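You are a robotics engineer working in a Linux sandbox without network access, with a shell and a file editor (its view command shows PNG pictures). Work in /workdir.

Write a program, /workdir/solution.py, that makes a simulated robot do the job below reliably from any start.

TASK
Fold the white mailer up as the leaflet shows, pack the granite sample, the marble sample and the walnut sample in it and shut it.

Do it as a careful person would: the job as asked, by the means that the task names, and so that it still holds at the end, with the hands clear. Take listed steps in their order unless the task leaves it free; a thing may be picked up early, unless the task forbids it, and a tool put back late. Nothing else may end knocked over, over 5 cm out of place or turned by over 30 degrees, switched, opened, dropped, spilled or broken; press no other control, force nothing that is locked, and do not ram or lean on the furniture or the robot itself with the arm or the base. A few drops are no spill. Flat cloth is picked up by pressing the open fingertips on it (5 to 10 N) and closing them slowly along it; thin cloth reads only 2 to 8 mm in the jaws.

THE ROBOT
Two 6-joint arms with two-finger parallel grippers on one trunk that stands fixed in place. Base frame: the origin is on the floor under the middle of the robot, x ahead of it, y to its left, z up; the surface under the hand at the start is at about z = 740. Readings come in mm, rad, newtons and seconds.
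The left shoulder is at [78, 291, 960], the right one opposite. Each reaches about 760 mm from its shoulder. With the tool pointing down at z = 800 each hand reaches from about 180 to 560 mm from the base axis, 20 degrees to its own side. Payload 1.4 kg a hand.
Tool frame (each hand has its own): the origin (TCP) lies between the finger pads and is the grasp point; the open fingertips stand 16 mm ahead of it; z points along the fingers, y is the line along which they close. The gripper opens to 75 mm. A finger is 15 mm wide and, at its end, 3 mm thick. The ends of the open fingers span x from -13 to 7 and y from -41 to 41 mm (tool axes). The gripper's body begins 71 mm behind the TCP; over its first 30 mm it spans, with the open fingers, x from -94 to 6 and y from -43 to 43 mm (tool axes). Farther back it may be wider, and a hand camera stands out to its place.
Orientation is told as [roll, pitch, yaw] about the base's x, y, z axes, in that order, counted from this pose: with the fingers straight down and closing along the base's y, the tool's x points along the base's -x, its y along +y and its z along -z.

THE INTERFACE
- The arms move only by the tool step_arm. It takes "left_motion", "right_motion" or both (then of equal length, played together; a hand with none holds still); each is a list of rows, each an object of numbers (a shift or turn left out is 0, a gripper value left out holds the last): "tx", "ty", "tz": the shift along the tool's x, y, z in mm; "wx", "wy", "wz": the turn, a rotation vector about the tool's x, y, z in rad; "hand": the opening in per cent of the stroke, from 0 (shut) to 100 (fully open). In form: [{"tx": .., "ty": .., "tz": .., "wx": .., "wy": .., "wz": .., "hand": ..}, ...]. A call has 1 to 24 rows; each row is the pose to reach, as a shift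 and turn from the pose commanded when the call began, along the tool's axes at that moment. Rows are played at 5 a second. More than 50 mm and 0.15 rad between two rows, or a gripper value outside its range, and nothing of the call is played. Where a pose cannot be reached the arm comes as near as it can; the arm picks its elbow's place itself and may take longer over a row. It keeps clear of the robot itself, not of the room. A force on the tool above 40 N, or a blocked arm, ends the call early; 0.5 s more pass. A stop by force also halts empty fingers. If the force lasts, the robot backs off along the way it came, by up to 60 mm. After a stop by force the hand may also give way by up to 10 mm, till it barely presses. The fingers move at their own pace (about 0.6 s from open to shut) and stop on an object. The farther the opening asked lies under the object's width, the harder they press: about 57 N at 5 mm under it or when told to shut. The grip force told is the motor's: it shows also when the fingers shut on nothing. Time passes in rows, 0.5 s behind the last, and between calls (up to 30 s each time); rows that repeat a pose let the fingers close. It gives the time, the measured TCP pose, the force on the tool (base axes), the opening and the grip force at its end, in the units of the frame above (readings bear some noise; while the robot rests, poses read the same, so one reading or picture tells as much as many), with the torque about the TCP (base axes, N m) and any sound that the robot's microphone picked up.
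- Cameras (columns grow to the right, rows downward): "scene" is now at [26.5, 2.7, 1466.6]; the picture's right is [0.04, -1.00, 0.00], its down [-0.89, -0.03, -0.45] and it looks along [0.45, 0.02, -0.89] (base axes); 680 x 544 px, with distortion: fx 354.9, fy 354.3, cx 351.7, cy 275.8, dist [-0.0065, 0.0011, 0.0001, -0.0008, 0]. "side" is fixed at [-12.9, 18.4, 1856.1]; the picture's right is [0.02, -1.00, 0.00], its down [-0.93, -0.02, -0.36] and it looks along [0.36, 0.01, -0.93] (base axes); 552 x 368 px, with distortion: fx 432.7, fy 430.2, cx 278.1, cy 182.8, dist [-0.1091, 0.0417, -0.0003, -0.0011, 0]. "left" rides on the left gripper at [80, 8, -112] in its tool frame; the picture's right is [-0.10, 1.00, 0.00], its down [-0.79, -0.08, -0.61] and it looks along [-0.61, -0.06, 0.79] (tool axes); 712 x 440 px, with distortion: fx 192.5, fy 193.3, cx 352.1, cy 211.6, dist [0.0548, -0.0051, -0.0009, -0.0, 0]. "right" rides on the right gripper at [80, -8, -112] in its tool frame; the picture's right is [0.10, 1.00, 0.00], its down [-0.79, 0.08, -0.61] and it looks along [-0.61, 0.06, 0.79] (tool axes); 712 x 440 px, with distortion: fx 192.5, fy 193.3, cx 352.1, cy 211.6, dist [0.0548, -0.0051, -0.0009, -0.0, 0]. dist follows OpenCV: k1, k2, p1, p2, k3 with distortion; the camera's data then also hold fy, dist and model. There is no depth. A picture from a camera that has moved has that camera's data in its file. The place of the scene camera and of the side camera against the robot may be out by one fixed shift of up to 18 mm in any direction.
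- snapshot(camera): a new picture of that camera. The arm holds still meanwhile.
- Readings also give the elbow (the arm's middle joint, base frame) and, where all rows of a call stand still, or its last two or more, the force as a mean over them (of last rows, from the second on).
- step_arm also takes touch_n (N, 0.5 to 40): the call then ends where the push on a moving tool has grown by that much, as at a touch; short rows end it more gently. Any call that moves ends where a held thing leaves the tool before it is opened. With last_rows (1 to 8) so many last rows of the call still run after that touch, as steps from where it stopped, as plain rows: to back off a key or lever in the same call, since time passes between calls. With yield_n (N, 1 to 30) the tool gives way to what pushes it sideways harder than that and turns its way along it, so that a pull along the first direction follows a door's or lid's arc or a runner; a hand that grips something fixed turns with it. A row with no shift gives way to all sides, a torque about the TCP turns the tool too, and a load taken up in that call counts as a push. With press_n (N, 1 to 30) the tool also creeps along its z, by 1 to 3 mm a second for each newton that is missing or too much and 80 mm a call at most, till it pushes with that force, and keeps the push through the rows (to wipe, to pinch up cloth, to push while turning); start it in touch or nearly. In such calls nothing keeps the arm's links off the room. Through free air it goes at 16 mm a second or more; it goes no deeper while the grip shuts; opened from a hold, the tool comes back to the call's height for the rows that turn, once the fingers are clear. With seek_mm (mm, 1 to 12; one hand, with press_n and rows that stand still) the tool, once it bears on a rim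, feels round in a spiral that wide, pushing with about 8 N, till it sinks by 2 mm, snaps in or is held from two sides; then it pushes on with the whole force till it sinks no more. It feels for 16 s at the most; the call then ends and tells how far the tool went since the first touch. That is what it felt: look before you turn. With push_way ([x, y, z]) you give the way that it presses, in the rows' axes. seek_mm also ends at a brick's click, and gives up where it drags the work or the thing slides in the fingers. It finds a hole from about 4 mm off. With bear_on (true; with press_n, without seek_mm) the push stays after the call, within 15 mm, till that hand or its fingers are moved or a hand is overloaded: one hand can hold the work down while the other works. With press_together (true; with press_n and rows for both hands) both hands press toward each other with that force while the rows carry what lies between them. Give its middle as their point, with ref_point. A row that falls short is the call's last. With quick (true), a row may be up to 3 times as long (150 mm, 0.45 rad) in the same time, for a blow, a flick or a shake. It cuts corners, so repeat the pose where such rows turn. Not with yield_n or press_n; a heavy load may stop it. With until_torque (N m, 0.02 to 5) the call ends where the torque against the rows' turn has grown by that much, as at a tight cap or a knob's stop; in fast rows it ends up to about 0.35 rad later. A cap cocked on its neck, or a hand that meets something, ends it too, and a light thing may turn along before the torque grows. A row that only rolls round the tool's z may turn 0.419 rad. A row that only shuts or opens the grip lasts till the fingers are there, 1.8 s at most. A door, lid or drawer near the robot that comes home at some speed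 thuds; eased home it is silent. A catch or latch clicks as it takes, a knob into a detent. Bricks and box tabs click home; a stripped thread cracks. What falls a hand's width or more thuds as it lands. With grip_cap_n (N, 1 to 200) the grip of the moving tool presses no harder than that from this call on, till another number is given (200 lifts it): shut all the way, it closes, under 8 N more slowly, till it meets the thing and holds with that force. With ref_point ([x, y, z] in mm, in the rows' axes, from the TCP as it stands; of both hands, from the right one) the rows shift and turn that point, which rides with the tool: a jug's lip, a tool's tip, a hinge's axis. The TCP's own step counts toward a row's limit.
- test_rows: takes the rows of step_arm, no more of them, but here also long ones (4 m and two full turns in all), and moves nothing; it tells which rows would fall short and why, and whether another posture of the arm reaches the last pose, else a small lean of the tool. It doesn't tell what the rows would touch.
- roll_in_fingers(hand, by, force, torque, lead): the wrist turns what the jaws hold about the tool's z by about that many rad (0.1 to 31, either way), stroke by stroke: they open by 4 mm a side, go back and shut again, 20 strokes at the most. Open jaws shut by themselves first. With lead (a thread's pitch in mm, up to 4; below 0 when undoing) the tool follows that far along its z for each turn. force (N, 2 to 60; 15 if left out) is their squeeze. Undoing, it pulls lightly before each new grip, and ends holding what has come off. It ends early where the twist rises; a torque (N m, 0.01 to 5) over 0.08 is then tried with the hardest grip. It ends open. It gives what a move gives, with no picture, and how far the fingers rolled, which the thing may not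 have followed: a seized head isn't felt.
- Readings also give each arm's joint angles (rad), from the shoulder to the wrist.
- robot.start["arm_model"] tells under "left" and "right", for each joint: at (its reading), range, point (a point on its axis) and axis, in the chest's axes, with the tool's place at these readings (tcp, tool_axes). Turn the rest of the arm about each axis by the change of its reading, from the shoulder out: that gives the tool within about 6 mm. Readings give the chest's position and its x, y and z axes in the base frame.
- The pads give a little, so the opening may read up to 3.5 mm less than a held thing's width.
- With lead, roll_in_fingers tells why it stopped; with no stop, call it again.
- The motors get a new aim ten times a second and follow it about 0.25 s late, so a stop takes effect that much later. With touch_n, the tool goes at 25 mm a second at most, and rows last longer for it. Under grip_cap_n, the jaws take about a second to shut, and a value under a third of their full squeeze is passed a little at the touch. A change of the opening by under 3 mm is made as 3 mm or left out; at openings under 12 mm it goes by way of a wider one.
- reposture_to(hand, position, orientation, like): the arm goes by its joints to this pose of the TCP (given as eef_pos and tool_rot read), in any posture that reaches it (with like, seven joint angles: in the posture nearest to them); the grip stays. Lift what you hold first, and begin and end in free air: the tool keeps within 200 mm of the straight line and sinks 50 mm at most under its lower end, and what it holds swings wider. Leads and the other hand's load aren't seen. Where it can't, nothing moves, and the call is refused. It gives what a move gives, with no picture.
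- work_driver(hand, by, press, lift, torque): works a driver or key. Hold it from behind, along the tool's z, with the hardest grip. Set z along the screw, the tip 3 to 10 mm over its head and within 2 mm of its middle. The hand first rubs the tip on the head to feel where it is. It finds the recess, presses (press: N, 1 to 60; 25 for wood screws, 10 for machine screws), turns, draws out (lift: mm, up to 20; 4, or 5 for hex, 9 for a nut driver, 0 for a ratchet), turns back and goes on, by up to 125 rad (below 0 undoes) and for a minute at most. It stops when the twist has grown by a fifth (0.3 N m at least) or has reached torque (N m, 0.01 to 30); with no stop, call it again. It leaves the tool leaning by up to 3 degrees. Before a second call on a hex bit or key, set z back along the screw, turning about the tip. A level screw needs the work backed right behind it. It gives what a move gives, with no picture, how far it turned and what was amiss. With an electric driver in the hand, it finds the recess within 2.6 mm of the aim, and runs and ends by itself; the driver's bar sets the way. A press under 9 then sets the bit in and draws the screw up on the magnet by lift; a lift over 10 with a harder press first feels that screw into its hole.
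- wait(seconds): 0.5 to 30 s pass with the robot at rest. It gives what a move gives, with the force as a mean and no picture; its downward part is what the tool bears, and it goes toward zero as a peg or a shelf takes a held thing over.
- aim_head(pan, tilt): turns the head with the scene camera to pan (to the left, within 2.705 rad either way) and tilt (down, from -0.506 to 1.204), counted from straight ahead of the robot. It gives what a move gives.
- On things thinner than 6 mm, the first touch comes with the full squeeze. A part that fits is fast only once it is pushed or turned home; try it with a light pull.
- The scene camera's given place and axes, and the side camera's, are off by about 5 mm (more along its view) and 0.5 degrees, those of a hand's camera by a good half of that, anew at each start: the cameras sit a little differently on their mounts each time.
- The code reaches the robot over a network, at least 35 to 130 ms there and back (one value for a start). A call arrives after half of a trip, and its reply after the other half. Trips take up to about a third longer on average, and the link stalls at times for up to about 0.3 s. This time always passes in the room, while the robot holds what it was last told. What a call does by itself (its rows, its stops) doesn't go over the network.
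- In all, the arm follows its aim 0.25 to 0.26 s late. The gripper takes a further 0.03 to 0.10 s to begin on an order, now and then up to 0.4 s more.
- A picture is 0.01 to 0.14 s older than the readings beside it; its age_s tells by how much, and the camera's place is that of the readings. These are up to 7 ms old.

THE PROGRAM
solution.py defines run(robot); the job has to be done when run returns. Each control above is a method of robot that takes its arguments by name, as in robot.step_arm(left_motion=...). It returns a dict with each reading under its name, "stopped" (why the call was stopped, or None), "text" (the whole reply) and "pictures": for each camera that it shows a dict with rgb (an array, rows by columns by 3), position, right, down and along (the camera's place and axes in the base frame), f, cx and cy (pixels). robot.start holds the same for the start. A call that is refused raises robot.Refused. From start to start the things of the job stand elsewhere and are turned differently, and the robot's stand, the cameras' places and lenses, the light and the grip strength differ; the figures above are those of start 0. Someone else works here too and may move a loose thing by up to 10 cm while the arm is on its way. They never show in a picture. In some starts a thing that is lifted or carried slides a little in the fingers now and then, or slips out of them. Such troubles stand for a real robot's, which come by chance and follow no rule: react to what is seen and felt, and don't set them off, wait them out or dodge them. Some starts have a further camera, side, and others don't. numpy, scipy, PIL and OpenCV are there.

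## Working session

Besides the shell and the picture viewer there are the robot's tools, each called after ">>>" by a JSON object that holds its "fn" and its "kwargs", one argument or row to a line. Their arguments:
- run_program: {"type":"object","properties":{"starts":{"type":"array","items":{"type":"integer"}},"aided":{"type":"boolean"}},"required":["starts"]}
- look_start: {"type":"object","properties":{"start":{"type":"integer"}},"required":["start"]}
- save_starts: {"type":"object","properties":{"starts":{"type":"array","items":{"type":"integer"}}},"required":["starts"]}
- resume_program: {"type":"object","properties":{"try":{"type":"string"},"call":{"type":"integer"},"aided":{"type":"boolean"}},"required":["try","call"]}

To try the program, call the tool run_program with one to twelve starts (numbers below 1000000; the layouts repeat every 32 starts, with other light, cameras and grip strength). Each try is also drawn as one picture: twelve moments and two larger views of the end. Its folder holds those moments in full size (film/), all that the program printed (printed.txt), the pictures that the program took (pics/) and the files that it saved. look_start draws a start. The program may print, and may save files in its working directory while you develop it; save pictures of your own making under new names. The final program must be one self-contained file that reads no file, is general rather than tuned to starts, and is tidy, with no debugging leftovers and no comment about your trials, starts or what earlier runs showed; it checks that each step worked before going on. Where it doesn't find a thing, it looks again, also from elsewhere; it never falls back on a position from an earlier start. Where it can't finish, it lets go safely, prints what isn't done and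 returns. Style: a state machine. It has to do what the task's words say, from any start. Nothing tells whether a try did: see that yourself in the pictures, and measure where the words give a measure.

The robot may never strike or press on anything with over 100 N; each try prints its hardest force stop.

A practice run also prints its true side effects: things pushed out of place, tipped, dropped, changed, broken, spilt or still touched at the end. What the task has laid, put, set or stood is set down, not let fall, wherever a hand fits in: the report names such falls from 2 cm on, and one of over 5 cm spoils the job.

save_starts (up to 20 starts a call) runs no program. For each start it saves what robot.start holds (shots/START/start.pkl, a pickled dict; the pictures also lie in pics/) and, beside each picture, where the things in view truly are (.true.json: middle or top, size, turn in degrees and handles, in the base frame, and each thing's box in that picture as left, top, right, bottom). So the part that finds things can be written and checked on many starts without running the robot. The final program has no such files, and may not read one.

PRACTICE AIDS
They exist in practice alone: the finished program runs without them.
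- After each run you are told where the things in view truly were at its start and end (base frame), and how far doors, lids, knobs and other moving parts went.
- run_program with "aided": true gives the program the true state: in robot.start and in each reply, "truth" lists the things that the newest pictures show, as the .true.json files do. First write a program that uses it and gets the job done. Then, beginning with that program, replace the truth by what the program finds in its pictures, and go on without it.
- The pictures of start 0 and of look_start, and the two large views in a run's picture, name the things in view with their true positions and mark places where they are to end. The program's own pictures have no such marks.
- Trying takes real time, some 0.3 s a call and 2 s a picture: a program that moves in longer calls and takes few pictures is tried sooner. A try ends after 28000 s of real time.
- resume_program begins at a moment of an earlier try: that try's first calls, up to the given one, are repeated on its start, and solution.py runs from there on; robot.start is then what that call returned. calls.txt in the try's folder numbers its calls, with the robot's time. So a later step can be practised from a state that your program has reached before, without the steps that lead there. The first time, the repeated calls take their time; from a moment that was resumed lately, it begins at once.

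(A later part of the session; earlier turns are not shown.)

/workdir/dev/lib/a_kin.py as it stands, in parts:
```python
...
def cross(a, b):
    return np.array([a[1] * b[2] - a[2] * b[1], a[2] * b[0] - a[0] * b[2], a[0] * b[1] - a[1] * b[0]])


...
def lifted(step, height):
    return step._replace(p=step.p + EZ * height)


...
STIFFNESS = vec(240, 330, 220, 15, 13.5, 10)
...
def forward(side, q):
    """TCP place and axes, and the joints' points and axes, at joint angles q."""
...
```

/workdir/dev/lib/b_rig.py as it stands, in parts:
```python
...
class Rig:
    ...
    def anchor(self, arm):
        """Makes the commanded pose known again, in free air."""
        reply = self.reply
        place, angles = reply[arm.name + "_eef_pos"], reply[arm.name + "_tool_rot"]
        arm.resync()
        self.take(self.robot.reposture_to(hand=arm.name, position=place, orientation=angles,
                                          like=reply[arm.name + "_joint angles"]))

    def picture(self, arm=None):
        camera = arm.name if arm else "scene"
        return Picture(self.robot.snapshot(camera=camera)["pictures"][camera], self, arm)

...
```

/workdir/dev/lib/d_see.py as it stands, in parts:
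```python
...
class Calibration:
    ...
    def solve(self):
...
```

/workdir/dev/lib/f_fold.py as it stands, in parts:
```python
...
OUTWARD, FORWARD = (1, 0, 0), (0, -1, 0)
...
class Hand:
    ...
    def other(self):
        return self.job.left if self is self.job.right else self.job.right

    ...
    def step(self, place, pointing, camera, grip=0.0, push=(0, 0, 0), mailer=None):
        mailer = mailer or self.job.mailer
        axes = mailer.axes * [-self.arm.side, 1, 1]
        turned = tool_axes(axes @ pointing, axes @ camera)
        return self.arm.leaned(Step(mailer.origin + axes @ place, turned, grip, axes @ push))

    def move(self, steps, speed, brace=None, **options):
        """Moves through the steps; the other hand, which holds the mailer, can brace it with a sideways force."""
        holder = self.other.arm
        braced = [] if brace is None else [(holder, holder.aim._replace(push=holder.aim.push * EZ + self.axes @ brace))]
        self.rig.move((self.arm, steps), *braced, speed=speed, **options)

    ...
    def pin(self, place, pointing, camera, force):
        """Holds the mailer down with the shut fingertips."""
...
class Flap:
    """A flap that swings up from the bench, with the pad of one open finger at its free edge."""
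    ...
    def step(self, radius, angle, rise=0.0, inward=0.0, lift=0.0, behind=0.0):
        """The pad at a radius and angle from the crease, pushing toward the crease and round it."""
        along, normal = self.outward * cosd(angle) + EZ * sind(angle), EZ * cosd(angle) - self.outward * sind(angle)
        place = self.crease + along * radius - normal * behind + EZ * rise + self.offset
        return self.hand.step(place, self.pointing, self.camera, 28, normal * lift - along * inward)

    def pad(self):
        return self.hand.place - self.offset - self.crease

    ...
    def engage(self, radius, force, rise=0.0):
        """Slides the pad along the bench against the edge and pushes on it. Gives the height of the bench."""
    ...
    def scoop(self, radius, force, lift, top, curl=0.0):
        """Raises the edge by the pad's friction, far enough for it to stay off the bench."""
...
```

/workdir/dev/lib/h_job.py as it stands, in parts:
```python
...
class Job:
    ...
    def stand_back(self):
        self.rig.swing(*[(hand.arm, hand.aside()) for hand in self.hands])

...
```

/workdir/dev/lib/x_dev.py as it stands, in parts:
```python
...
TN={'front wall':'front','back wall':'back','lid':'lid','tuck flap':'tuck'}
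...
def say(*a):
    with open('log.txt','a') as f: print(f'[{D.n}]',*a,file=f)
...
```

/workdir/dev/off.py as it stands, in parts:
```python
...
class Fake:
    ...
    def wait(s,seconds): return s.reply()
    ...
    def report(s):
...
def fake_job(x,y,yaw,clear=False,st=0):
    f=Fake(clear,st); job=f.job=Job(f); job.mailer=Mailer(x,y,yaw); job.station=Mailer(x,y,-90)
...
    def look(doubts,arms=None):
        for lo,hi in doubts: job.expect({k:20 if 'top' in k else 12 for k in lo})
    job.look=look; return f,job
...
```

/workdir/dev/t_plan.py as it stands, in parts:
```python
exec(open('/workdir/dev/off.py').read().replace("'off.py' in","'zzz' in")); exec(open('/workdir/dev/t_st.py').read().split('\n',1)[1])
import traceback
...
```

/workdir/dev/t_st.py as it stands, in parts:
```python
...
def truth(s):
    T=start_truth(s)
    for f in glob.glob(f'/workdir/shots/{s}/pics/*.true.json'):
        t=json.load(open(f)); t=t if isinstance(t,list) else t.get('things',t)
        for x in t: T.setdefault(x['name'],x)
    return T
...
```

```bash
cd /workdir/dev; cat off.py res.py mk.sh L.py; grep -n ">>>\|   = " ../runs/055_start13/log.txt | sed -n 14,32p | cut -c1-170
```

```text
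# offline kinematic + clearance check: python3 dev/off.py x y yaw [clear]
exec(open('/workdir/dev/L.py').read())
from scipy.spatial import cKDTree
def cloud(g,side):
    P=[];tag=[]
    for s in range(0,72,6):
        xb=np.interp(s,[0,51,71],[-6,-50,-90]); t=np.interp(s,[0,26,71],[2,9,22])
        for x in np.linspace(xb,6,max(2,int((6-xb)/10))):
            for sg in(1,-1): P+= [(x,sg*(g/2+t),-s),(x,sg*g/2,-s)]; tag+=['tip' if s<25 else 'finger']*2
    for s in(87,102,117):
        for x in np.linspace(-94,6,8):
            for y in np.linspace(-43,43,7): P.append((x,y,-s)); tag.append('body')
    for s in range(125,220,15):
        for a in range(0,360,30): r=32 if s<160 else 42; P.append((-44+r*cosd(a),r*sind(a),-s)); tag.append('motor')
    for d in np.array(np.meshgrid(*[[-1,0,1]]*3)).reshape(3,-1).T: P.append(vec(80,8*side,-132)+d*16); tag.append('cam')
    for t in np.linspace(0,1,6): P.append(vec(-10,0,-150)*t+vec(70,8*side,-140)*(1-t)); tag.append('cam')
    return np.array(P),np.array(tag)
GRID={}
for n,(par,cr,way,poly) in PANELS.items():
    c=np.array(poly,np.float32); lo,hi=c.min(0),c.max(0)
    g=[(x,y,1.5) for x in np.arange(lo[0],hi[0]+1,4) for y in np.arange(lo[1],hi[1]+1,4) if cv2.pointPolygonTest(c,(float(x),float(y)),False)>=0]
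    GRID[n]=np.array(g+[(*p,1.5) for p in poly])
class Fake:
    Refused=RuntimeError
    def __init__(s,clear=False,st=0):
        st=start(st); s.worst={}; s.clear=clear; s.low=[]; s.trees=None,None
        s.pose={n:(vec(*st[n+'_eef_pos']),Rotation.from_euler('xyz',st[n+'_tool_rot']).as_matrix()@DOWN) for n in('left','right')}; s.gap=dict(left=75,right=75)
        s.start=s.reply(); s.rows=0; s.calls=0; s.mingap=0
    def reply(s):
        r=dict(stopped=None,text='',clock=0)
        for n,(p,R) in s.pose.items():
            q=inverse(1 if n=='left' else -1,p,R)
            r.update({n+'_eef_pos':list(p),n+'_tool_rot':list(Rotation.from_matrix(R@DOWN.T).as_euler('xyz')),n+'_joint angles':list(np.insert(q,2,0)),n+'_contact_force':[0,0,0],n+'_finger_gap':s.gap[n],n+'_finger_force':0})
        return r
    def note(s,k,v):
        if v<s.worst.get(k,1e9): s.worst[k]=v
    def check(s,moving,free):
        C={}
        for n,(p,R) in s.pose.items():
            side=1 if n=='left' else -1; q=inverse(side,p,R); s.note(n[0]+' joint%d'%np.minimum(q-JOINT_LOW,JOINT_HIGH-q).argmin(),joint_room(q)*100); s.note(n[0]+' keepout',body_room(side,q))
            if not s.clear: continue
            pts=forward(side,q)[2]; P,tag=cloud(s.gap[n],side); P=(P+TIP)@R.T+p
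            for i,j,r in((2,3,38),(3,4,42)):
                ax=unit(pts[j]-pts[i]); u=unit(cross(ax,EZ+.01)); v=cross(ax,u)
                Q=[pts[i]+(pts[j]-pts[i])*t+r*(u*cosd(b)+v*sind(b)) for t in np.linspace(0,1.1,14 if i==2 else 5) for b in range(0,360,40)]
                P=np.vstack([P,Q]); tag=np.concatenate([tag,['arm']*len(Q)])
            C[n]=P,tag; s.note(n[0]+' table',P[(tag!='tip')&(tag!='finger'),2].min()-740); s.low.append(P[P[:,2]<740+26])
        def links(n):
            p,R=s.pose[n]; side=1 if n=='left' else -1; pts=forward(side,inverse(side,p,R))[2]; t=np.linspace(0,1,12)[:,None]
            return np.vstack([a+(b-a)*t for a,b in((pts[2],pts[3]),(pts[3],pts[4]),(pts[4],p+R@[-44,0,-120]))])
        s.note('links',cdist(links('left'),links('right')).min()-130)
        if not s.clear: return
        s.note('hands',cKDTree(C['left'][0]).query(C['right'][0])[0].min())
        box=s.job.mailer; key=str((box.pose,box.folds))
        if s.trees[0]!=key: s.trees=key,{pn:cKDTree(box.points(pn,g)) for pn,g in GRID.items()}
        for pn,T in s.trees[1].items():
            for n in moving:
                P,tag=C[n]
                if not free: P,tag=P[(tag!='tip')&(tag!='finger')],tag[(tag!='tip')&(tag!='finger')]
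                d=T.query(P,distance_upper_bound=30)[0]
                if d.min()<(12 if free else 6): s.note(f'{"SWING " if free else ""}{n[0]}.{tag[d.argmin()]}~{short(pn)}',d.min())
    def step_arm(s,**k):
        f=sys._getframe(); free=False
        while f: free|=f.f_code.co_name=='swing'; f=f.f_back
        base=dict(s.pose); N=len(k.get('left_motion') or k['right_motion']); s.rows+=N; s.calls+=1
        for i in range(N):
            for n in s.pose:
                if n+'_motion' in k:
                    r=k[n+'_motion'][i]; p,R=base[n]; s.pose[n]=p+R@[r['tx'],r['ty'],r['tz']],R@rot([r['wx'],r['wy'],r['wz']]); s.gap[n]=max(r['hand']*.75,s.mingap)
            if i%2==0 or i==N-1: s.check([n for n in s.pose if n+'_motion' in k],free)
        return s.reply()
    def wait(s,seconds): return s.reply()
    def reposture_to(s,**k): return s.reply()
    def report(s):
        out=[f'{k}={v:.0f}' for k,v in s.worst.items() if v<(5 if 'joint' in k else 8 if 'keep' in k else 30 if 'links' in k else 15)]; s.worst={}; return ' '.join(out)
def fake_job(x,y,yaw,clear=False,st=0):
    f=Fake(clear,st); job=f.job=Job(f); job.mailer=Mailer(x,y,yaw); job.station=Mailer(x,y,-90)
    job.confirm=lambda *a:None; job.clicks=Counter(); job.rig.picture=lambda a=None:None
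    def look(doubts,arms=None):
        for lo,hi in doubts: job.expect({k:20 if 'top' in k else 12 for k in lo})
    job.look=look; return f,job
FOLDS=['front wall','lift lid','back wall','left ears','right ears','square walls','left side','flatten wing','right side','tuck flap','left wing','right wing','shut lid']
def run_folds(x,y,yaw,clear=False):
    f,job=fake_job(x,y,yaw,clear); job.packed={k:vec(SLOTS[k],4,3) for k in SAMPLES}; job.stand_wide(); job.stand_back(); out={'start':f.report()}
    for name in FOLDS:
        try: STATES[name].act(job,0); out[name]=f.report()
        except Trouble as t:
            import traceback; out[name]='FAIL '+str(t)+str([l.split(',')[1] for l in traceback.format_exc().split('\n') if 'f_fold' in l])
            for a in job.rig.arms: a.resync()
            job.stand_back(); f.report()
    return f,out
if __name__=='__main__' and 'off.py' in sys.argv[0]:
    f,out=run_folds(*map(float,sys.argv[1:4]),len(sys.argv)>4)
    for k,v in out.items():
        if v: print(k,':',v)
    print('rows',f.rows,'calls',f.calls)
    if f.clear:
        L=f.job.mailer.local(np.vstack(f.low))
        for Y in range(-180,330,30):
            m=(L[:,1]>=Y)&(L[:,1]<Y+30)
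            if m.any(): print(Y,int(L[m,0].min()),int(L[m,0].max()),end=' | ')
# res.py RUNDIR CALL [STOPSTATE] [extra.py]: dev build that resumes there
import sys,pickle,zlib,base64,os,glob
d=glob.glob(f'/workdir/runs/{sys.argv[1]}*')[0]; n=int(sys.argv[2]); name,s=pickle.load(open(d+'/log.pkl','rb'))['saves'][n]
open('/tmp/res_.py','w').write(f"RESUME={base64.b64encode(zlib.compress(pickle.dumps((n,name,s))))!r}\nSTOP={(sys.argv[3] if len(sys.argv)>3 else None)!r}\n")
os.system('/workdir/dev/mk.sh /tmp/res_.py '+' '.join(sys.argv[4:])); print(os.path.basename(d),n,name)
#!/bin/bash
# mk.sh [extra files]: dev build; mk.sh final: the final program
cd /workdir/dev
if [ "$1" = final ]; then cat lib/[a-w]_*.py > ../solution.py; else cat lib/[a-w]_*.py lib/x_dev.py "$@" > ../solution.py; fi
python3 -m py_compile ../solution.py
# load the library for offline work
import glob,pickle,time,json,sys
for f in sorted(glob.glob('/workdir/dev/lib/[a-w]_*.py')): exec(compile(open(f).read(),f,'exec'))
np.set_printoptions(precision=2,suppress=True,linewidth=170)
class Rob:
    def __init__(s,st): s.start=st
def pic_of(rig,e):
    d=dict(e['pic']); d['rgb']=cv2.imdecode(d['png'],1)[:,:,::-1]; rig.take(e['read'])
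    return Picture(d,rig,getattr(rig,e['cam'],None))
def draw(p,m,sc=2,reach=1.5):
    im=cv2.resize(p.rgb[:,:,::-1],None,fx=sc,fy=sc,interpolation=cv2.INTER_CUBIC); e=Edges(p,m); o,f=e.measure(reach)
    for uv,ok,r in zip(e.pixels,f,e.ridge): cv2.circle(im,tuple(((uv+.5)*sc-.5).round().astype(int).tolist()),1,((255,120,0) if r else (0,200,0)) if ok else (0,0,255),-1)
    return im
def sheet(ims,cols,name='a'):
    h=max(i.shape[0] for i in ims); w=max(i.shape[1] for i in ims)
    ims=[cv2.copyMakeBorder(i,0,h-i.shape[0],0,w-i.shape[1],0) for i in ims]; cols=min(cols,len(ims))
    while len(ims)%cols: ims.append(ims[0]*0)
    cv2.imwrite(f'/workdir/view/{name}.png',np.vstack([np.hstack(ims[i:i+cols]) for i in range(0,len(ims),cols)]))
def start(s): return pickle.load(open(f'/workdir/shots/{s}/start.pkl','rb'))
def start_truth(s):
    T=json.load(open(glob.glob(f'/workdir/shots/{s}/pics/*scene.true.json')[0])); T=T if isinstance(T,list) else T.get('things',T)
    return {t['name']:t for t in T}
TN={'front wall':'front','back wall':'back','lid':'lid','tuck flap':'tuck'}
for e in('left ','right '): TN.update({e+'front ear':e+'front ear',e+'back ear':e+'back ear',e+'outer wall':e+'outer',e+'wall top':e+'top',e+'inner wall':e+'inner',e+'lid wing':e+'wing'})
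def short(n): return ''.join(w[0] for w in n.split()) if ' ' in n else n
24:[97]    = [410.1 -64.5 -49.5]/[410. -63. -49.] 
25:[97] >>> bring mailer 3 t=147 real=227
30:[112]    = [408.7 -52.6 -58.4]/[408. -52. -58.] 
31:[112] >>> bring mailer 4 t=170 real=254
37:[127]    = [405.7 -38.9 -69.3]/[406. -38. -69.] 
38:[127] >>> bring mailer 5 t=190 real=283
42:[141]    = [411.1 -23.9 -78.6]/[411. -24. -78.] 
43:[141] >>> bring mailer 6 t=209 real=315
46:[156]    = [403.5 -20.3 -82.5]/[404. -20. -82.] 
47:[156] >>> place mailer  t=228 real=340
49:[170]    = [398.1 -16.9 -85.6]/[398. -16. -85.] 
50:[170] >>> place mailer 1 t=244 real=362
52:[184]    = [390.7 -14.1 -88. ]/[390. -13. -88.] 
53:[184] >>> place mailer 2 t=259 real=384
55:[198]    = [390.1 -14.5 -88.2]/[390. -13. -88.] 
56:[198] >>> refine calibration  t=274 real=403
57:[235]    = [389.5 -13.7 -88. ]/[390. -13. -88.] 
58:[235] >>> front wall  t=323 real=466
59:[281]    = [389.7 -13.9 -87.8]/[390. -13. -88.] 
```

```bash
cd /workdir/dev; cat > /tmp/o1.py <<'E'
import sys; sys.argv=['x']
exec(open('/workdir/dev/off.py').read())
for hp,hpt,wx,wp,cam in (((-15,18,3),(-0.72,-0.2,-1),32,(-0.22,0.19,-1),OUTWARD),((-15,18,3),(-0.72,-0.2,-1),32,(0,0.19,-1),OUTWARD),((-15,18,3),(-0.55,0,-1),32,(0,0.19,-1),OUTWARD),((-45,18,3),(-0.55,0,-1),60,(0,0.19,-1),OUTWARD),((-45,18,3),(-0.72,-0.2,-1),60,(0,0.19,-1),OUTWARD),
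    ((-15,18,3),(-0.72,-0.2,-1),32,(0,0.19,-1),(-1,0,0)),((-15,18,3),(-0.55,-0.2,-1),32,(0.0,0.19,-1),(1,.25,0))):
  out=''
  for x,y in((382,-10),(382,-70),(443,-10),(443,-70)):
    f,job=fake_job(x,y,-90,True); job.stand_back(); f.report()
    try:
        job.left.pin(hp,hpt,OUTWARD,24); Flap(job.right,(wx,-61.5),(0,-1),cam,wp).scoop(63.2,13,4,24); out+=' | '+f.report()
    except Trouble as t: out+=' | FAIL '+str(t)
  print(hp,hpt,wx,wp,cam,out)
E
python3 /tmp/o1.py
```

```text
(-15, 18, 3) (-0.72, -0.2, -1) 32 (-0.22, 0.19, -1) (1, 0, 0)  | links=18 | links=18 hands=13 | links=16 hands=12 | links=17 hands=8
(-15, 18, 3) (-0.72, -0.2, -1) 32 (0, 0.19, -1) (1, 0, 0)  | links=9 hands=15 | links=9 hands=13 | links=-1 hands=12 | links=-0 hands=9
(-15, 18, 3) (-0.55, 0, -1) 32 (0, 0.19, -1) (1, 0, 0)  | links=-25 hands=1 | links=-24 hands=2 | links=-27 hands=1 | links=-27 hands=1
(-45, 18, 3) (-0.55, 0, -1) 60 (0, 0.19, -1) (1, 0, 0)  | links=-24 hands=2 | links=-24 hands=1 | links=-27 hands=1 | links=-28 hands=0
(-45, 18, 3) (-0.72, -0.2, -1) 60 (0, 0.19, -1) (1, 0, 0)  | links=9 hands=14 | links=8 hands=11 | links=-1 hands=11 | links=-1 hands=3
(-15, 18, 3) (-0.72, -0.2, -1) 32 (0, 0.19, -1) (-1, 0, 0)  | FAIL the right hand can't reach [265. -42. 803.] | FAIL the right hand can't reach [ 265. -102.  803.] | FAIL the right hand can't reach [326. -42. 803.] | FAIL the right hand can't reach [ 326. -102.  803.]
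(-15, 18, 3) (-0.55, -0.2, -1) 32 (0.0, 0.19, -1) (1, 0.25, 0)  | links=9 | links=14 | links=-8 | links=-5 hands=9
```

```bash
cd /workdir/dev
cat > /tmp/e.py <<'E'

def tell(job,h,tag=''):
    job.rig.picture(); T={TN[k[13:]]:t['now'] for k,t in D.truth.items() if k[13:] in TN}; c=D.truth.get('white mailer')
    say(tag,h.place,(h.arm.force@h.axes).round().astype(int),f"f={T['front']:.1f}",c['centre'],c['yaw'])
def trial(job,pointing,cam,force):
    w,h=job.right,job.left
    fl=Flap(w,(32,-61.5),(0,-1),cam,pointing); height=fl.engage(63.2,force); tell(job,w,f'engaged {pointing} {cam} {force}')
    for a in (3,6,10,16,24):
        w.move(fl.step(59.2,a,height,force,4*min(1,a/18)),3); tell(job,w,f'  a={a}')
        if fl.pad()@fl.outward<35: break
    ok=fl.pad()@fl.outward>35
    w.move([fl.step(61,14,0,.6*force,2),fl.step(66,12),fl.step(78,12),fl.step(78,12,50)] if ok else [fl.step(40,30,20),fl.step(78,12,50)],10,brace=np.zeros(3))
    return ok
def begin(job,name):
    job.left.pin((-15,18,3),(-0.72,-0.2,-1),OUTWARD,24)
    for args in (((-0.22,0.19,-1),OUTWARD,13),((0,0.19,-1),OUTWARD,10),((0,0.19,-1),OUTWARD,13)):
        if trial(job,*args): break
    return None
E
python3 res.py 055_start13 235 "x" /tmp/e.py
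```

```text
055_start13 235 front wall
```

>>> {"fn": "resume_program", "kwargs": {
  "try": "055_start13",
  "call": 235,
  "aided": true
}}

```text
start 13: the program ran to its end; ended at 369 s after 43 calls; force stops 0; side effects: sample box is still touched; picture: runs/056_start13/film.png
truly, at the start (base frame, mm): white mailer middle [489.0, -65.0, 741.0], turned 21.0 degrees; granite sample middle [431.0, 466.0, 749.0], turned -141.0 degrees; white mailer inside top [487.0, -62.0, 743.0], turned 21.0 degrees; marble sample middle [555.0, 349.0, 749.0], turned -99.0 degrees; walnut sample middle [565.0, -255.0, 749.0], turned -162.0 degrees; white mailer tuck flap middle [392.0, 189.0, 741.0], turned to -0.0 degrees (shut 90.0, open 0.0); white mailer lid middle [423.0, 107.0, 741.0], turned to -0.0 degrees (shut 90.0, open 0.0); white mailer left lid wing middle [310.0, 66.0, 741.0], turned to 0.0 degrees (shut 90.0, open 0.0); white mailer right lid wing middle [536.0, 151.0, 741.0], turned to 0.0 degrees (shut 90.0, open 0.0); white mailer back wall middle [456.0, 22.0, 741.0], turned to -0.0 degrees (shut 90.0, open 0.0); white mailer left back ear middle [332.0, -26.0, 741.0], turned to 0.0 degrees (shut 90.0, open 0.0); white mailer left front ear middle [397.0, -198.0, 741.0], turned to -0.0 degrees (shut 90.0, open 0.0); white mailer right back ear middle [580.0, 67.0, 741.0], turned to 0.0 degrees (shut 90.0, open 0.0); white mailer left inner wall middle [293.0, -139.0, 741.0], turned to 0.0 degrees (shut 90.0, open 0.0); white mailer left outer wall middle [358.0, -115.0, 741.0], turned to 0.0 degrees (shut 90.0, open 0.0); white mailer left wall top middle [325.0, -127.0, 741.0], turned to 0.0 degrees (shut 90.0, open 0.0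)
truly, at the end (base frame, mm): white mailer middle [391.0, -13.0, 741.0], turned -88.0 degrees; granite sample middle [431.0, 466.0, 749.0], turned -141.0 degrees; white mailer inside top [395.0, -13.0, 743.0], turned -88.0 degrees; marble sample middle [555.0, 349.0, 749.0], turned -99.0 degrees; walnut sample middle [501.0, -364.0, 749.0], turned -170.0 degrees; white mailer front wall middle [298.0, -17.0, 742.0], turned to 0.0 degrees (shut 90.0, open 0.0); white mailer back wall middle [484.0, -10.0, 741.0], turned to 0.0 degrees (shut 90.0, open 0.0); white mailer right front ear middle [304.0, -149.0, 742.0], turned to 0.0 degrees (shut 90.0, open 0.0); white mailer right outer wall middle [396.0, -153.0, 742.0], turned to 0.0 degrees (shut 90.0, open 0.0); white mailer left outer wall middle [386.0, 127.0, 742.0], turned to 0.0 degrees (shut 90.0, open 0.0); white mailer right back ear middle [487.0, -142.0, 742.0], turned to 0.0 degrees (shut 90.0, open 0.0); white mailer left back ear middle [478.0, 122.0, 742.0], turned to 0.0 degrees (shut 90.0, open 0.0); white mailer lid middle [575.0, -7.0, 742.0], turned to 0.0 degrees (shut 90.0, open 0.0); white mailer left front ear middle [294.0, 116.0, 742.0], turned to 0.0 degrees (shut 90.0, open 0.0); white mailer right wall top middle [397.0, -188.0, 742.0], turned to -0.0 degrees (shut 90.0, open 0.0); white mailer left wall top middle [384.0, 161.0, 742.0], turned to -0.0 degrees (shut 90.0, open 0.0)
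truly, parts that move: white mailer tuck flap turns from 90 (shut) to 0 (open) degrees: -0 at the start, -0.2 to -0 on the way, -0 at the end; white mailer lid turns from 90 (shut) to 0 (open) degrees: -0 at the start, -0 to 0.1 on the way, 0 at the end; white mailer left lid wing turns from 90 (shut) to 0 (open) degrees: 0 at the start, 0 to 0 on the way, 0 at the end; white mailer right lid wing turns from 90 (shut) to 0 (open) degrees: 0 at the start, 0 to 0 on the way, 0 at the end; white mailer back wall turns from 90 (shut) to 0 (open) degrees: -0 at the start, -0 to -0 on the way, 0 at the end; white mailer left back ear turns from 90 (shut) to 0 (open) degrees: 0 at the start, 0 to 0 on the way, 0 at the end; white mailer left front ear turns from 90 (shut) to 0 (open) degrees: -0 at the start, -0 to -0 on the way, 0 at the end; white mailer right back ear turns from 90 (shut) to 0 (open) degrees: 0 at the start, 0 to 0 on the way, 0 at the end
end front wall {'bring mailer': 6, 'place mailer': 2}
```

```bash
cd /workdir/dev; cat ../runs/056_start13/log.txt | cut -c1-160
```

```text
[251] engaged (-0.22, 0.19, -1) (1, 0, 0) 13 [  31.4 -104.8    4.5] [  3 -14   4] f=0.0 [391.0, -13.0, 741.0] -88.0
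[253]   a=3 [  31.  -104.5    5.9] [  2 -10  -2] f=0.7 [391.0, -13.0, 741.0] -88.0
[255]   a=6 [  31.1 -104.4    9.4] [  0 -13  -4] f=4.0 [391.0, -13.0, 741.0] -88.0
[257]   a=10 [  31.5 -103.9   14. ] [ -2 -12  -4] f=8.1 [391.0, -13.0, 741.0] -88.0
[259]   a=16 [ 19.1 -57.6  36.5] [-2  1 -3] f=0.0 [391.0, -13.0, 741.0] -88.0
[267] engaged (0, 0.19, -1) (1, 0, 0) 10 [  31.7 -105.7    3.1] [-4 -7  1] f=0.0 [391.0, -13.0, 741.0] -88.0
[269]   a=3 [  31.4 -105.5    4.2] [-2 -8 -2] f=0.8 [391.0, -13.0, 741.0] -88.0
[271]   a=6 [  31.4 -105.     7.3] [  1 -10  -4] f=3.7 [391.0, -13.0, 741.0] -88.0
[273]   a=10 [  31.4 -104.8   11.7] [ -1 -11  -5] f=7.6 [391.0, -13.0, 741.0] -88.0
[275]   a=16 [  31.3 -103.8   17.3] [ -1 -10  -3] f=12.7 [391.0, -13.0, 741.0] -88.0
[277]   a=24 [ 23.3 -67.   35.3] [ 0 -1 -2] f=0.0 [391.0, -13.0, 741.0] -88.0
[278]    ! step_arm ['right hand out of reach, approached as far as the arm can: row 3 (row 3: the arm would meet the other arm; short by 7.0 mm and 0.052 rad)'
[278] END a move ended early: out of reach
[278] STOPPED at front wall t=369 real=447
```

```bash
cd /workdir/dev; cat > /tmp/e.py <<'E'

def tell(job,h,tag=''):
    job.rig.picture(); T={TN[k[13:]]:t['now'] for k,t in D.truth.items() if k[13:] in TN}; c=D.truth.get('white mailer')
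    say(tag,h.place,(h.arm.force@h.axes).round().astype(int),(h.other.arm.force@h.axes).round().astype(int),f"f={T['front']:.1f}",c['centre'],c['yaw'])
def trial(job,force,tops,more=0):
    w,h=job.right,job.left
    fl=Flap(w,(32,-61.5),(0,-1),OUTWARD,(-0.22,0.19,-1)); height=fl.engage(63.2,force); tell(job,w,f'engaged {force}')
    for a in tops:
        w.move(fl.step(59.2,a,height,force+more*min(1,a/10),4*min(1,a/18)),2); job.rig.wait(3); tell(job,w,f'  a={a}')
        if fl.pad()@fl.outward<35: break
    ok=fl.pad()@fl.outward>35
    w.move([fl.step(59.2,a*.3,height,force),fl.step(61,a*.25,0,.5*force),fl.step(66,a*.25),fl.step(78,a*.25),fl.step(78,12,50)] if ok else [fl.step(78,12,50)],4,brace=np.zeros(3))
    tell(job,w,'released')
    return ok
def begin(job,name):
    job.left.pin((-15,18,3),(-0.72,-0.2,-1),OUTWARD,24)
    trial(job,13,(6,9,12),3); trial(job,10,(6,10,14,18,24,32),0)
    return None
E
python3 res.py 055_start13 235 "x" /tmp/e.py
```

```text
055_start13 235 front wall
```

>>> {"fn": "resume_program", "kwargs": {
  "try": "055_start13",
  "call": 235,
  "aided": true
}}

```text
start 13: the program ran to its end; ended at 393 s after 46 calls; force stops 0; side effects: sample box is still touched; picture: runs/057_start13/film.png
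truly, at the start (base frame, mm): white mailer middle [489.0, -65.0, 741.0], turned 21.0 degrees; granite sample middle [431.0, 466.0, 749.0], turned -141.0 degrees; white mailer inside top [487.0, -62.0, 743.0], turned 21.0 degrees; marble sample middle [555.0, 349.0, 749.0], turned -99.0 degrees; walnut sample middle [565.0, -255.0, 749.0], turned -162.0 degrees; white mailer tuck flap middle [392.0, 189.0, 741.0], turned to -0.0 degrees (shut 90.0, open 0.0); white mailer lid middle [423.0, 107.0, 741.0], turned to -0.0 degrees (shut 90.0, open 0.0); white mailer left lid wing middle [310.0, 66.0, 741.0], turned to 0.0 degrees (shut 90.0, open 0.0); white mailer right lid wing middle [536.0, 151.0, 741.0], turned to 0.0 degrees (shut 90.0, open 0.0); white mailer back wall middle [456.0, 22.0, 741.0], turned to -0.0 degrees (shut 90.0, open 0.0); white mailer left back ear middle [332.0, -26.0, 741.0], turned to 0.0 degrees (shut 90.0, open 0.0); white mailer left front ear middle [397.0, -198.0, 741.0], turned to -0.0 degrees (shut 90.0, open 0.0); white mailer right back ear middle [580.0, 67.0, 741.0], turned to 0.0 degrees (shut 90.0, open 0.0); white mailer left inner wall middle [293.0, -139.0, 741.0], turned to 0.0 degrees (shut 90.0, open 0.0); white mailer left outer wall middle [358.0, -115.0, 741.0], turned to 0.0 degrees (shut 90.0, open 0.0); white mailer left wall top middle [325.0, -127.0, 741.0], turned to 0.0 degrees (shut 90.0, open 0.0)
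truly, at the end (base frame, mm): white mailer middle [394.0, -13.0, 741.0], turned -87.0 degrees; granite sample middle [431.0, 466.0, 749.0], turned -141.0 degrees; white mailer inside top [398.0, -13.0, 743.0], turned -87.0 degrees; marble sample middle [555.0, 349.0, 749.0], turned -99.0 degrees; walnut sample middle [501.0, -364.0, 749.0], turned -170.0 degrees; white mailer back wall middle [487.0, -9.0, 742.0], turned to 0.0 degrees (shut 90.0, open 0.0); white mailer front wall middle [301.0, -17.0, 742.0], turned to 0.1 degrees (shut 90.0, open 0.0); white mailer right front ear middle [308.0, -149.0, 742.0], turned to 0.0 degrees (shut 90.0, open 0.0); white mailer right outer wall middle [400.0, -153.0, 742.0], turned to 0.1 degrees (shut 90.0, open 0.0); white mailer left outer wall middle [387.0, 127.0, 742.0], turned to 0.1 degrees (shut 90.0, open 0.0); white mailer right back ear middle [491.0, -141.0, 742.0], turned to 0.0 degrees (shut 90.0, open 0.0); white mailer left back ear middle [479.0, 123.0, 742.0], turned to 0.0 degrees (shut 90.0, open 0.0); white mailer lid middle [578.0, -5.0, 742.0], turned to -0.0 degrees (shut 90.0, open 0.0); white mailer right wall top middle [401.0, -188.0, 742.0], turned to -0.0 degrees (shut 90.0, open 0.0); white mailer left front ear middle [296.0, 115.0, 742.0], turned to 0.0 degrees (shut 90.0, open 0.0); white mailer left wall top middle [386.0, 161.0, 742.0], turned to -0.0 degrees (shut 90.0, open 0.0)
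truly, parts that move: white mailer tuck flap turns from 90 (shut) to 0 (open) degrees: -0 at the start, -0 to -0 on the way, -0 at the end; white mailer lid turns from 90 (shut) to 0 (open) degrees: -0 at the start, -0 to -0 on the way, -0 at the end; white mailer left lid wing turns from 90 (shut) to 0 (open) degrees: 0 at the start, 0 to 0 on the way, 0 at the end; white mailer right lid wing turns from 90 (shut) to 0 (open) degrees: 0 at the start, 0 to 0 on the way, 0 at the end; white mailer back wall turns from 90 (shut) to 0 (open) degrees: -0 at the start, -0 to -0 on the way, 0 at the end; white mailer left back ear turns from 90 (shut) to 0 (open) degrees: 0 at the start, 0 to 0 on the way, 0 at the end; white mailer left front ear turns from 90 (shut) to 0 (open) degrees: -0 at the start, -0 to -0 on the way, 0 at the end; white mailer right back ear turns from 90 (shut) to 0 (open) degrees: 0 at the start, 0 to 0 on the way, 0 at the end
end None {'bring mailer': 6, 'place mailer': 2}
```

```bash
cd /workdir/dev; cat ../runs/057_start13/log.txt | cut -c1-160
```

```text
[249] engaged 13 [  31.8 -104.7    4.7] [  1 -15   1] [-1  8 25] f=0.1 [391.0, -13.0, 741.0] -88.0
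[252]   a=6 [  31.7 -104.     9.3] [ -2 -11  -2] [-1  8 24] f=3.8 [391.0, -13.0, 741.0] -88.0
[255]   a=9 [  31.8 -103.5   13.1] [  1 -14  -3] [-1  7 25] f=7.2 [391.0, -13.0, 741.0] -88.0
[258]   a=12 [  31.7 -102.9   15.7] [ -2 -13  -2] [-1  7 25] f=9.5 [391.0, -13.0, 741.0] -88.0
[261] released [  32.6 -123.9   67.8] [-1 -1 -1] [-2  0 26] f=0.0 [393.0, -13.0, 741.0] -88.0
[270] engaged 10 [  31.9 -103.2    4.8] [  5 -13   2] [-2  7 26] f=0.0 [394.0, -13.0, 741.0] -88.0
[273]   a=6 [  31.7 -102.5    9.5] [ 0 -9 -3] [-1  6 25] f=4.0 [394.0, -13.0, 741.0] -87.0
[276]   a=10 [  31.7 -102.3   13.6] [ 0 -8 -3] [-2  6 25] f=7.5 [394.0, -13.0, 741.0] -87.0
[279]   a=14 [ 21.  -66.9  30.8] [-2  2 -1] [-2  5 26] f=0.1 [394.0, -13.0, 741.0] -87.0
[281] released [  33.2 -122.8   67.7] [ 0 -1 -2] [-1  0 27] f=0.1 [394.0, -13.0, 741.0] -87.0
[281] FINISHED t=393 real=129
```

```bash
cd /workdir/dev; cat > /tmp/e.py <<'E'

def tell(job,h,tag=''):
    job.rig.picture(); T={TN[k[13:]]:t['now'] for k,t in D.truth.items() if k[13:] in TN}; c=D.truth.get('white mailer')
    say(tag,h.place,(h.arm.force@h.axes).round().astype(int),(h.other.arm.force@h.axes).round().astype(int),f"f={T['front']:.1f}",c['centre'],c['yaw'])
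def begin(job,name):
    w,h=job.right,job.left
    job.left.pin((-15,18,3),(-0.72,-0.2,-1),OUTWARD,22)
    a,b,c=(Flap(w,(45,-61.5),(0,-1),(1,yaw,-roll),(-roll,0.2,-1)) for roll,yaw in((0,-.14),(.4,-.14),(.4,.26)))
    height=a.engage(63.2,11); tell(job,w,'engaged')
    w.move([a.step(59.2,x,height,11,x/4) for x in(3,6,8)],2); tell(job,w,'up')
    w.move(b.step(59.2,7,height,11,2),2); tell(job,w,'rolled')
    w.move(c.step(59.2,7,height,11,2),2); tell(job,w,'yawed')
    for x in(12,18,24,32,40):
        w.move(c.step(59,x,height,7,min(5,x/3)),3); tell(job,w,f'a={x}')
        if c.pad()@c.outward<25: break
    return None
E
python3 res.py 055_start13 235 "x" /tmp/e.py
```

```text
055_start13 235 front wall
```

>>> {"fn": "resume_program", "kwargs": {
  "try": "055_start13",
  "call": 235,
  "aided": true
}}

```text
start 13: the program ran to its end; ended at 350 s after 22 calls; force stops 0; side effects: sample box is still touched; picture: runs/058_start13/film.png
truly, at the start (base frame, mm): white mailer middle [489.0, -65.0, 741.0], turned 21.0 degrees; granite sample middle [431.0, 466.0, 749.0], turned -141.0 degrees; white mailer inside top [487.0, -62.0, 743.0], turned 21.0 degrees; marble sample middle [555.0, 349.0, 749.0], turned -99.0 degrees; walnut sample middle [565.0, -255.0, 749.0], turned -162.0 degrees; white mailer tuck flap middle [392.0, 189.0, 741.0], turned to -0.0 degrees (shut 90.0, open 0.0); white mailer lid middle [423.0, 107.0, 741.0], turned to -0.0 degrees (shut 90.0, open 0.0); white mailer left lid wing middle [310.0, 66.0, 741.0], turned to 0.0 degrees (shut 90.0, open 0.0); white mailer right lid wing middle [536.0, 151.0, 741.0], turned to 0.0 degrees (shut 90.0, open 0.0); white mailer back wall middle [456.0, 22.0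, 741.0], turned to -0.0 degrees (shut 90.0, open 0.0); white mailer left back ear middle [332.0, -26.0, 741.0], turned to 0.0 degrees (shut 90.0, open 0.0); white mailer left front ear middle [397.0, -198.0, 741.0], turned to -0.0 degrees (shut 90.0, open 0.0); white mailer right back ear middle [580.0, 67.0, 741.0], turned to 0.0 degrees (shut 90.0, open 0.0); white mailer left inner wall middle [293.0, -139.0, 741.0], turned to 0.0 degrees (shut 90.0, open 0.0); white mailer left outer wall middle [358.0, -115.0, 741.0], turned to 0.0 degrees (shut 90.0, open 0.0); white mailer left wall top middle [325.0, -127.0, 741.0], turned to 0.0 degrees (shut 90.0, open 0.0)
truly, at the end (base frame, mm): white mailer middle [390.0, -13.0, 741.0], turned -88.0 degrees; granite sample middle [431.0, 466.0, 749.0], turned -141.0 degrees; white mailer inside top [394.0, -13.0, 743.0], turned -88.0 degrees; marble sample middle [555.0, 349.0, 749.0], turned -99.0 degrees; walnut sample middle [501.0, -364.0, 749.0], turned -170.0 degrees; white mailer front wall middle [297.0, -17.0, 742.0], turned to 0.0 degrees (shut 90.0, open 0.0); white mailer back wall middle [483.0, -10.0, 741.0], turned to 0.0 degrees (shut 90.0, open 0.0); white mailer right front ear middle [303.0, -149.0, 742.0], turned to 0.0 degrees (shut 90.0, open 0.0); white mailer right outer wall middle [395.0, -153.0, 742.0], turned to 0.0 degrees (shut 90.0, open 0.0); white mailer left outer wall middle [385.0, 126.0, 742.0], turned to 0.0 degrees (shut 90.0, open 0.0); white mailer right back ear middle [486.0, -143.0, 742.0], turned to 0.0 degrees (shut 90.0, open 0.0); white mailer left back ear middle [477.0, 122.0, 742.0], turned to 0.0 degrees (shut 90.0, open 0.0); white mailer right wall top middle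 [396.0, -188.0, 742.0], turned to -0.0 degrees (shut 90.0, open 0.0); white mailer lid middle [574.0, -7.0, 742.0], turned to 0.0 degrees (shut 90.0, open 0.0); white mailer left front ear middle [294.0, 116.0, 742.0], turned to 0.0 degrees (shut 90.0, open 0.0); white mailer left wall top middle [384.0, 161.0, 742.0], turned to -0.0 degrees (shut 90.0, open 0.0)
truly, parts that move: white mailer tuck flap turns from 90 (shut) to 0 (open) degrees: -0 at the start, -0 to -0 on the way, -0 at the end; white mailer lid turns from 90 (shut) to 0 (open) degrees: -0 at the start, -0 to -0 on the way, 0 at the end; white mailer left lid wing turns from 90 (shut) to 0 (open) degrees: 0 at the start, 0 to 0 on the way, 0 at the end; white mailer right lid wing turns from 90 (shut) to 0 (open) degrees: 0 at the start, 0 to 0 on the way, 0 at the end; white mailer back wall turns from 90 (shut) to 0 (open) degrees: -0 at the start, -0 to -0 on the way, 0 at the end; white mailer left back ear turns from 90 (shut) to 0 (open) degrees: 0 at the start, 0 to 0 on the way, 0 at the end; white mailer left front ear turns from 90 (shut) to 0 (open) degrees: -0 at the start, -0 to -0 on the way, 0 at the end; white mailer right back ear turns from 90 (shut) to 0 (open) degrees: 0 at the start, 0 to 0 on the way, 0 at the end
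end None {'bring mailer': 6, 'place mailer': 2}
```

```bash
cd /workdir/dev; cat ../runs/058_start13/log.txt | cut -c1-160
```

```text
[249] engaged [  46.1 -107.2    2.9] [ -1 -12   2] [-3  5 25] f=0.2 [390.0, -13.0, 741.0] -88.0
[251] up [  46.2 -106.7    8.8] [ -1 -12  -3] [-2  5 25] f=4.9 [390.0, -13.0, 741.0] -88.0
[253] rolled [ 34.7 -60.6  25.2] [-2  2 -2] [-3  5 25] f=0.0 [390.0, -13.0, 741.0] -88.0
[255] yawed [ 31.3 -62.3  29.6] [-2  3 -2] [-2  5 25] f=0.0 [390.0, -13.0, 741.0] -88.0
[257] a=12 [ 32.  -71.3  30.4] [-1  1 -2] [-3  5 25] f=0.0 [390.0, -13.0, 741.0] -88.0
[257] FINISHED t=350 real=49
```

```bash
cd /workdir/dev; cat > /tmp/e.py <<'E'

def tell(job,h,tag=''):
    job.rig.picture(); T={TN[k[13:]]:t['now'] for k,t in D.truth.items() if k[13:] in TN}; c=D.truth.get('white mailer')
    say(tag,f"f={T['front']:.1f}",c['centre'],c['yaw'])
def trial(job,roll,tilt,yaw,force,X=55):
    w=job.right; fl=Flap(w,(X,-61.5),(0,-1),(1,yaw,-roll),(-roll,tilt,-1)); height=fl.engage(63.2,force); z0=fl.pad()[2]; F0=w.arm.force@w.axes; best=0; F=F0
    for a in range(4,22,2):
        w.move(fl.step(59.2,a,height,force,4*min(1,a/18)),2)
        if fl.pad()@fl.outward<48: break
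        best=(fl.pad()[2]-z0)/1.1; F=w.arm.force@w.axes
    slip=fl.pad()@fl.outward<48
    w.move([fl.step(78,12,50)] if slip else [fl.step(59.2,3,height,force),fl.step(59.2,0,height,force,-3),fl.step(66,0,height),fl.step(78,12,50)],8,brace=np.zeros(3))
    tell(job,w,f'roll {roll} tilt {tilt} yaw {yaw} N {force}: z0 {z0:.1f} F0 {F0.round()} held to {best:.1f} F {F.round()} slip {slip}')
def begin(job,name):
    job.left.pin((-15,18,3),(-0.72,-0.2,-1),OUTWARD,22)
    for v in((0,.19,0),(0,.05,0),(0,.33,0),(0,.19,.15),(0,.19,-.15),(.1,.19,0),(-.08,.19,0),(0,-.05,0),(0,.19,0)):
        try: trial(job,*v,8)
        except Trouble as t:
            say(v,t); job.rig.move((job.rig.right,lifted(job.rig.right.aim,50))); job.rig.anchor(job.rig.right)
    return None
E
python3 res.py 055_start13 235 "x" /tmp/e.py
```

```text
055_start13 235 front wall
```

>>> {"fn": "resume_program", "kwargs": {
  "try": "055_start13",
  "call": 235,
  "aided": true
}}

```text
start 13: the program ran to its end; ended at 364 s after 32 calls; force stops 0; side effects: sample box is still touched; sample box front is still touched; picture: runs/059_start13/film.png
truly, at the start (base frame, mm): white mailer middle [489.0, -65.0, 741.0], turned 21.0 degrees; granite sample middle [431.0, 466.0, 749.0], turned -141.0 degrees; white mailer inside top [487.0, -62.0, 743.0], turned 21.0 degrees; marble sample middle [555.0, 349.0, 749.0], turned -99.0 degrees; walnut sample middle [565.0, -255.0, 749.0], turned -162.0 degrees; white mailer tuck flap middle [392.0, 189.0, 741.0], turned to -0.0 degrees (shut 90.0, open 0.0); white mailer lid middle [423.0, 107.0, 741.0], turned to -0.0 degrees (shut 90.0, open 0.0); white mailer left lid wing middle [310.0, 66.0, 741.0], turned to 0.0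 degrees (shut 90.0, open 0.0); white mailer right lid wing middle [536.0, 151.0, 741.0], turned to 0.0 degrees (shut 90.0, open 0.0); white mailer back wall middle [456.0, 22.0, 741.0], turned to -0.0 degrees (shut 90.0, open 0.0); white mailer left back ear middle [332.0, -26.0, 741.0], turned to 0.0 degrees (shut 90.0, open 0.0); white mailer left front ear middle [397.0, -198.0, 741.0], turned to -0.0 degrees (shut 90.0, open 0.0); white mailer right back ear middle [580.0, 67.0, 741.0], turned to 0.0 degrees (shut 90.0, open 0.0); white mailer left inner wall middle [293.0, -139.0, 741.0], turned to 0.0 degrees (shut 90.0, open 0.0); white mailer left outer wall middle [358.0, -115.0, 741.0], turned to 0.0 degrees (shut 90.0, open 0.0); white mailer left wall top middle [325.0, -127.0, 741.0], turned to 0.0 degrees (shut 90.0, open 0.0)
truly, at the end (base frame, mm): white mailer middle [390.0, -13.0, 741.0], turned -88.0 degrees; granite sample middle [431.0, 466.0, 749.0], turned -141.0 degrees; white mailer inside top [394.0, -13.0, 743.0], turned -88.0 degrees; marble sample middle [555.0, 349.0, 749.0], turned -99.0 degrees; walnut sample middle [501.0, -364.0, 749.0], turned -170.0 degrees; white mailer front wall middle [297.0, -17.0, 741.0], turned to -0.0 degrees (shut 90.0, open 0.0); white mailer back wall middle [483.0, -10.0, 741.0], turned to 0.0 degrees (shut 90.0, open 0.0); white mailer right front ear middle [303.0, -149.0, 742.0], turned to 0.0 degrees (shut 90.0, open 0.0); white mailer right outer wall middle [395.0, -153.0, 742.0], turned to 0.0 degrees (shut 90.0, open 0.0); white mailer left outer wall middle [385.0, 126.0, 742.0], turned to 0.0 degrees (shut 90.0, open 0.0); white mailer right back ear middle [486.0, -143.0, 742.0], turned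 to 0.0 degrees (shut 90.0, open 0.0); white mailer left back ear middle [477.0, 122.0, 742.0], turned to 0.0 degrees (shut 90.0, open 0.0); white mailer lid middle [574.0, -7.0, 742.0], turned to 0.0 degrees (shut 90.0, open 0.0); white mailer right wall top middle [396.0, -188.0, 742.0], turned to -0.0 degrees (shut 90.0, open 0.0); white mailer left front ear middle [294.0, 116.0, 742.0], turned to 0.0 degrees (shut 90.0, open 0.0); white mailer left wall top middle [384.0, 161.0, 742.0], turned to -0.0 degrees (shut 90.0, open 0.0)
truly, parts that move: white mailer tuck flap turns from 90 (shut) to 0 (open) degrees: -0 at the start, -0 to -0 on the way, -0 at the end; white mailer lid turns from 90 (shut) to 0 (open) degrees: -0 at the start, -0 to -0 on the way, 0 at the end; white mailer left lid wing turns from 90 (shut) to 0 (open) degrees: 0 at the start, 0 to 0 on the way, 0 at the end; white mailer right lid wing turns from 90 (shut) to 0 (open) degrees: 0 at the start, 0 to 0 on the way, 0 at the end; white mailer back wall turns from 90 (shut) to 0 (open) degrees: -0 at the start, -0 to -0 on the way, 0 at the end; white mailer left back ear turns from 90 (shut) to 0 (open) degrees: 0 at the start, 0 to 0 on the way, 0 at the end; white mailer left front ear turns from 90 (shut) to 0 (open) degrees: -0 at the start, -0 to -0 on the way, 0 at the end; white mailer right back ear turns from 90 (shut) to 0 (open) degrees: 0 at the start, 0 to 0 on the way, 0 at the end
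end front wall {'bring mailer': 6, 'place mailer': 2}
```

```bash
cd /workdir/dev; cat ../runs/059_start13/log.txt | cut -c1-160
```

```text
[259] roll 0 tilt 0.19 yaw 0 N 8: z0 -0.2 F0 [  1. -11.   4.] held to 13.3 F [ -1. -10.  -4.] slip True f=0.0 [390.0, -13.0, 741.0] -88.0
[266]    ! step_arm ['right hand out of reach, approached as far as the arm can: row 3 (row 3: the arm would meet the other arm; short by 4.0 mm and 0.017 rad)'
[266] (0, 0.05, 0) a move ended early: out of reach
[267]    ! step_arm ['right hand out of reach, approached as far as the arm can: row 1 (row 1: the arm would meet the other arm; short by 25.0 mm and 0.0 rad)']
[267] END a move ended early: out of reach
[267] STOPPED at front wall t=364 real=74
```

```bash
cd /workdir/dev; cat > /tmp/o1.py <<'E'
import sys; sys.argv=['x']
exec(open('/workdir/dev/off.py').read())
for hp,hpt,hc,wx,wp in (((-15,18,3),(-0.72,-0.2,-1),OUTWARD,55,(0,0.19,-1)),((-15,18,3),(-0.72,-0.2,-1),OUTWARD,55,(0,0.05,-1)),((22,18,3),(-0.55,0,-1),FORWARD,20,(0,0.19,-1)),((22,18,3),(-0.55,0,-1),FORWARD,40,(0,0.19,-1)),((22,18,3),(-0.55,0,-1),FORWARD,60,(0,0.19,-1)),
   ((0,18,3),(-0.55,-0.4,-1),FORWARD,25,(0,0.19,-1)),((0,18,3),(-0.55,-0.4,-1),OUTWARD,25,(0,0.19,-1)),((0,18,3),(-0.3,-0.6,-1),OUTWARD,25,(0,0.19,-1)),((0,18,3),(-0.5,-0.6,-1),OUTWARD,25,(0,0.19,-1)),((0,18,3),(-0.55,-0.4,-1),(1,-.7,0),25,(0,0.19,-1))):
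  out=''
  for x,y in((382,-10),(382,-70),(443,-10),(443,-70)):
    f,job=fake_job(x,y,-90,True); job.stand_back(); f.report()
    try:
        job.left.pin(hp,hpt,hc,24); Flap(job.right,(wx,-61.5),(0,-1),OUTWARD,wp).scoop(63.2,14,4,20); out+=' | '+f.report()
    except Trouble as t: out+=' | FAIL '+str(t)
    a=job.rig.left; q=a.solve(job.left.step(hp,hpt,hc))
    if q is not None:
      _,_,P,A=forward(1,q); J=np.cross(A,job.left.step(hp,hpt,hc).p-P)/1000; C=J.T@(J/STIFFNESS[:,None])*1000; out+=f' kz={1/C[2,2]:.1f}/{np.linalg.inv(C)[2,2]:.1f}'
  print(hp,hpt,hc,wx,wp,out)
E
python3 /tmp/o1.py
```

```text
(-15, 18, 3) (-0.72, -0.2, -1) (1, 0, 0) 55 (0, 0.19, -1)  | links=11 kz=0.8/1.3 | links=11 hands=12 kz=0.7/1.2 | links=9 hands=12 kz=0.7/1.0 | links=9 hands=8 kz=0.6/0.9
(-15, 18, 3) (-0.72, -0.2, -1) (1, 0, 0) 55 (0, 0.05, -1)  | links=-8 hands=4 kz=0.8/1.3 | links=-9 hands=3 kz=0.7/1.2 | links=-10 hands=4 kz=0.7/1.0 | links=-10 hands=2 kz=0.6/0.9
(22, 18, 3) (-0.55, 0, -1) (0, -1, 0) 20 (0, 0.19, -1)  | hands=8 kz=0.7/1.3 | hands=9 kz=0.6/1.2 | links=28 hands=6 kz=0.6/1.0 | hands=7 kz=0.5/0.9
(22, 18, 3) (-0.55, 0, -1) (0, -1, 0) 40 (0, 0.19, -1)  |  kz=0.7/1.3 |  kz=0.6/1.2 |  kz=0.6/1.0 |  kz=0.5/0.9
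(22, 18, 3) (-0.55, 0, -1) (0, -1, 0) 60 (0, 0.19, -1)  |  kz=0.7/1.3 |  kz=0.6/1.2 |  kz=0.6/1.0 |  kz=0.5/0.9
(0, 18, 3) (-0.55, -0.4, -1) (0, -1, 0) 25 (0, 0.19, -1)  | l table=3 hands=13 l.body~lid=2 l.body~back=6 kz=0.5/0.8 | l table=1 hands=11 l.body~back=4 l.body~lid=1 kz=0.5/0.7 | l table=6 links=23 l.body~back=5 kz=0.5/0.7 | l table=0 l.body~back=2 l.body~floor=6 l.body~lbe=4 kz=0.4/0.7
(0, 18, 3) (-0.55, -0.4, -1) (1, 0, 0) 25 (0, 0.19, -1)  | links=16 kz=0.8/1.0 | links=19 kz=0.7/0.9 | links=-2 kz=0.7/0.9 | links=6 hands=12 kz=0.6/0.9
(0, 18, 3) (-0.3, -0.6, -1) (1, 0, 0) 25 (0, 0.19, -1)  | links=1 kz=0.8/1.0 | links=12 kz=0.7/0.9 | links=-12 kz=0.8/1.0 | links=-2 hands=7 kz=0.7/0.9
(0, 18, 3) (-0.5, -0.6, -1) (1, 0, 0) 25 (0, 0.19, -1)  | links=12 kz=0.7/0.9 | links=23 kz=0.6/0.9 | links=-2 kz=0.7/0.9 | l table=11 links=13 kz=0.6/0.9
(0, 18, 3) (-0.55, -0.4, -1) (1, -0.7, 0) 25 (0, 0.19, -1)  | links=23 kz=0.6/0.9 | links=29 kz=0.6/0.8 | links=5 kz=0.6/0.9 | links=16 kz=0.5/0.8
```

```bash
cd /workdir/dev; sed -i 's/job.left.pin((-15,18,3),(-0.72,-0.2,-1),OUTWARD,22)/job.left.pin((22,18,3),(-0.55,0,-1),FORWARD,24)/; s/X=55/X=45/' /tmp/e.py; python3 res.py 055_start13 235 "x" /tmp/e.py
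```

```text
055_start13 235 front wall
```

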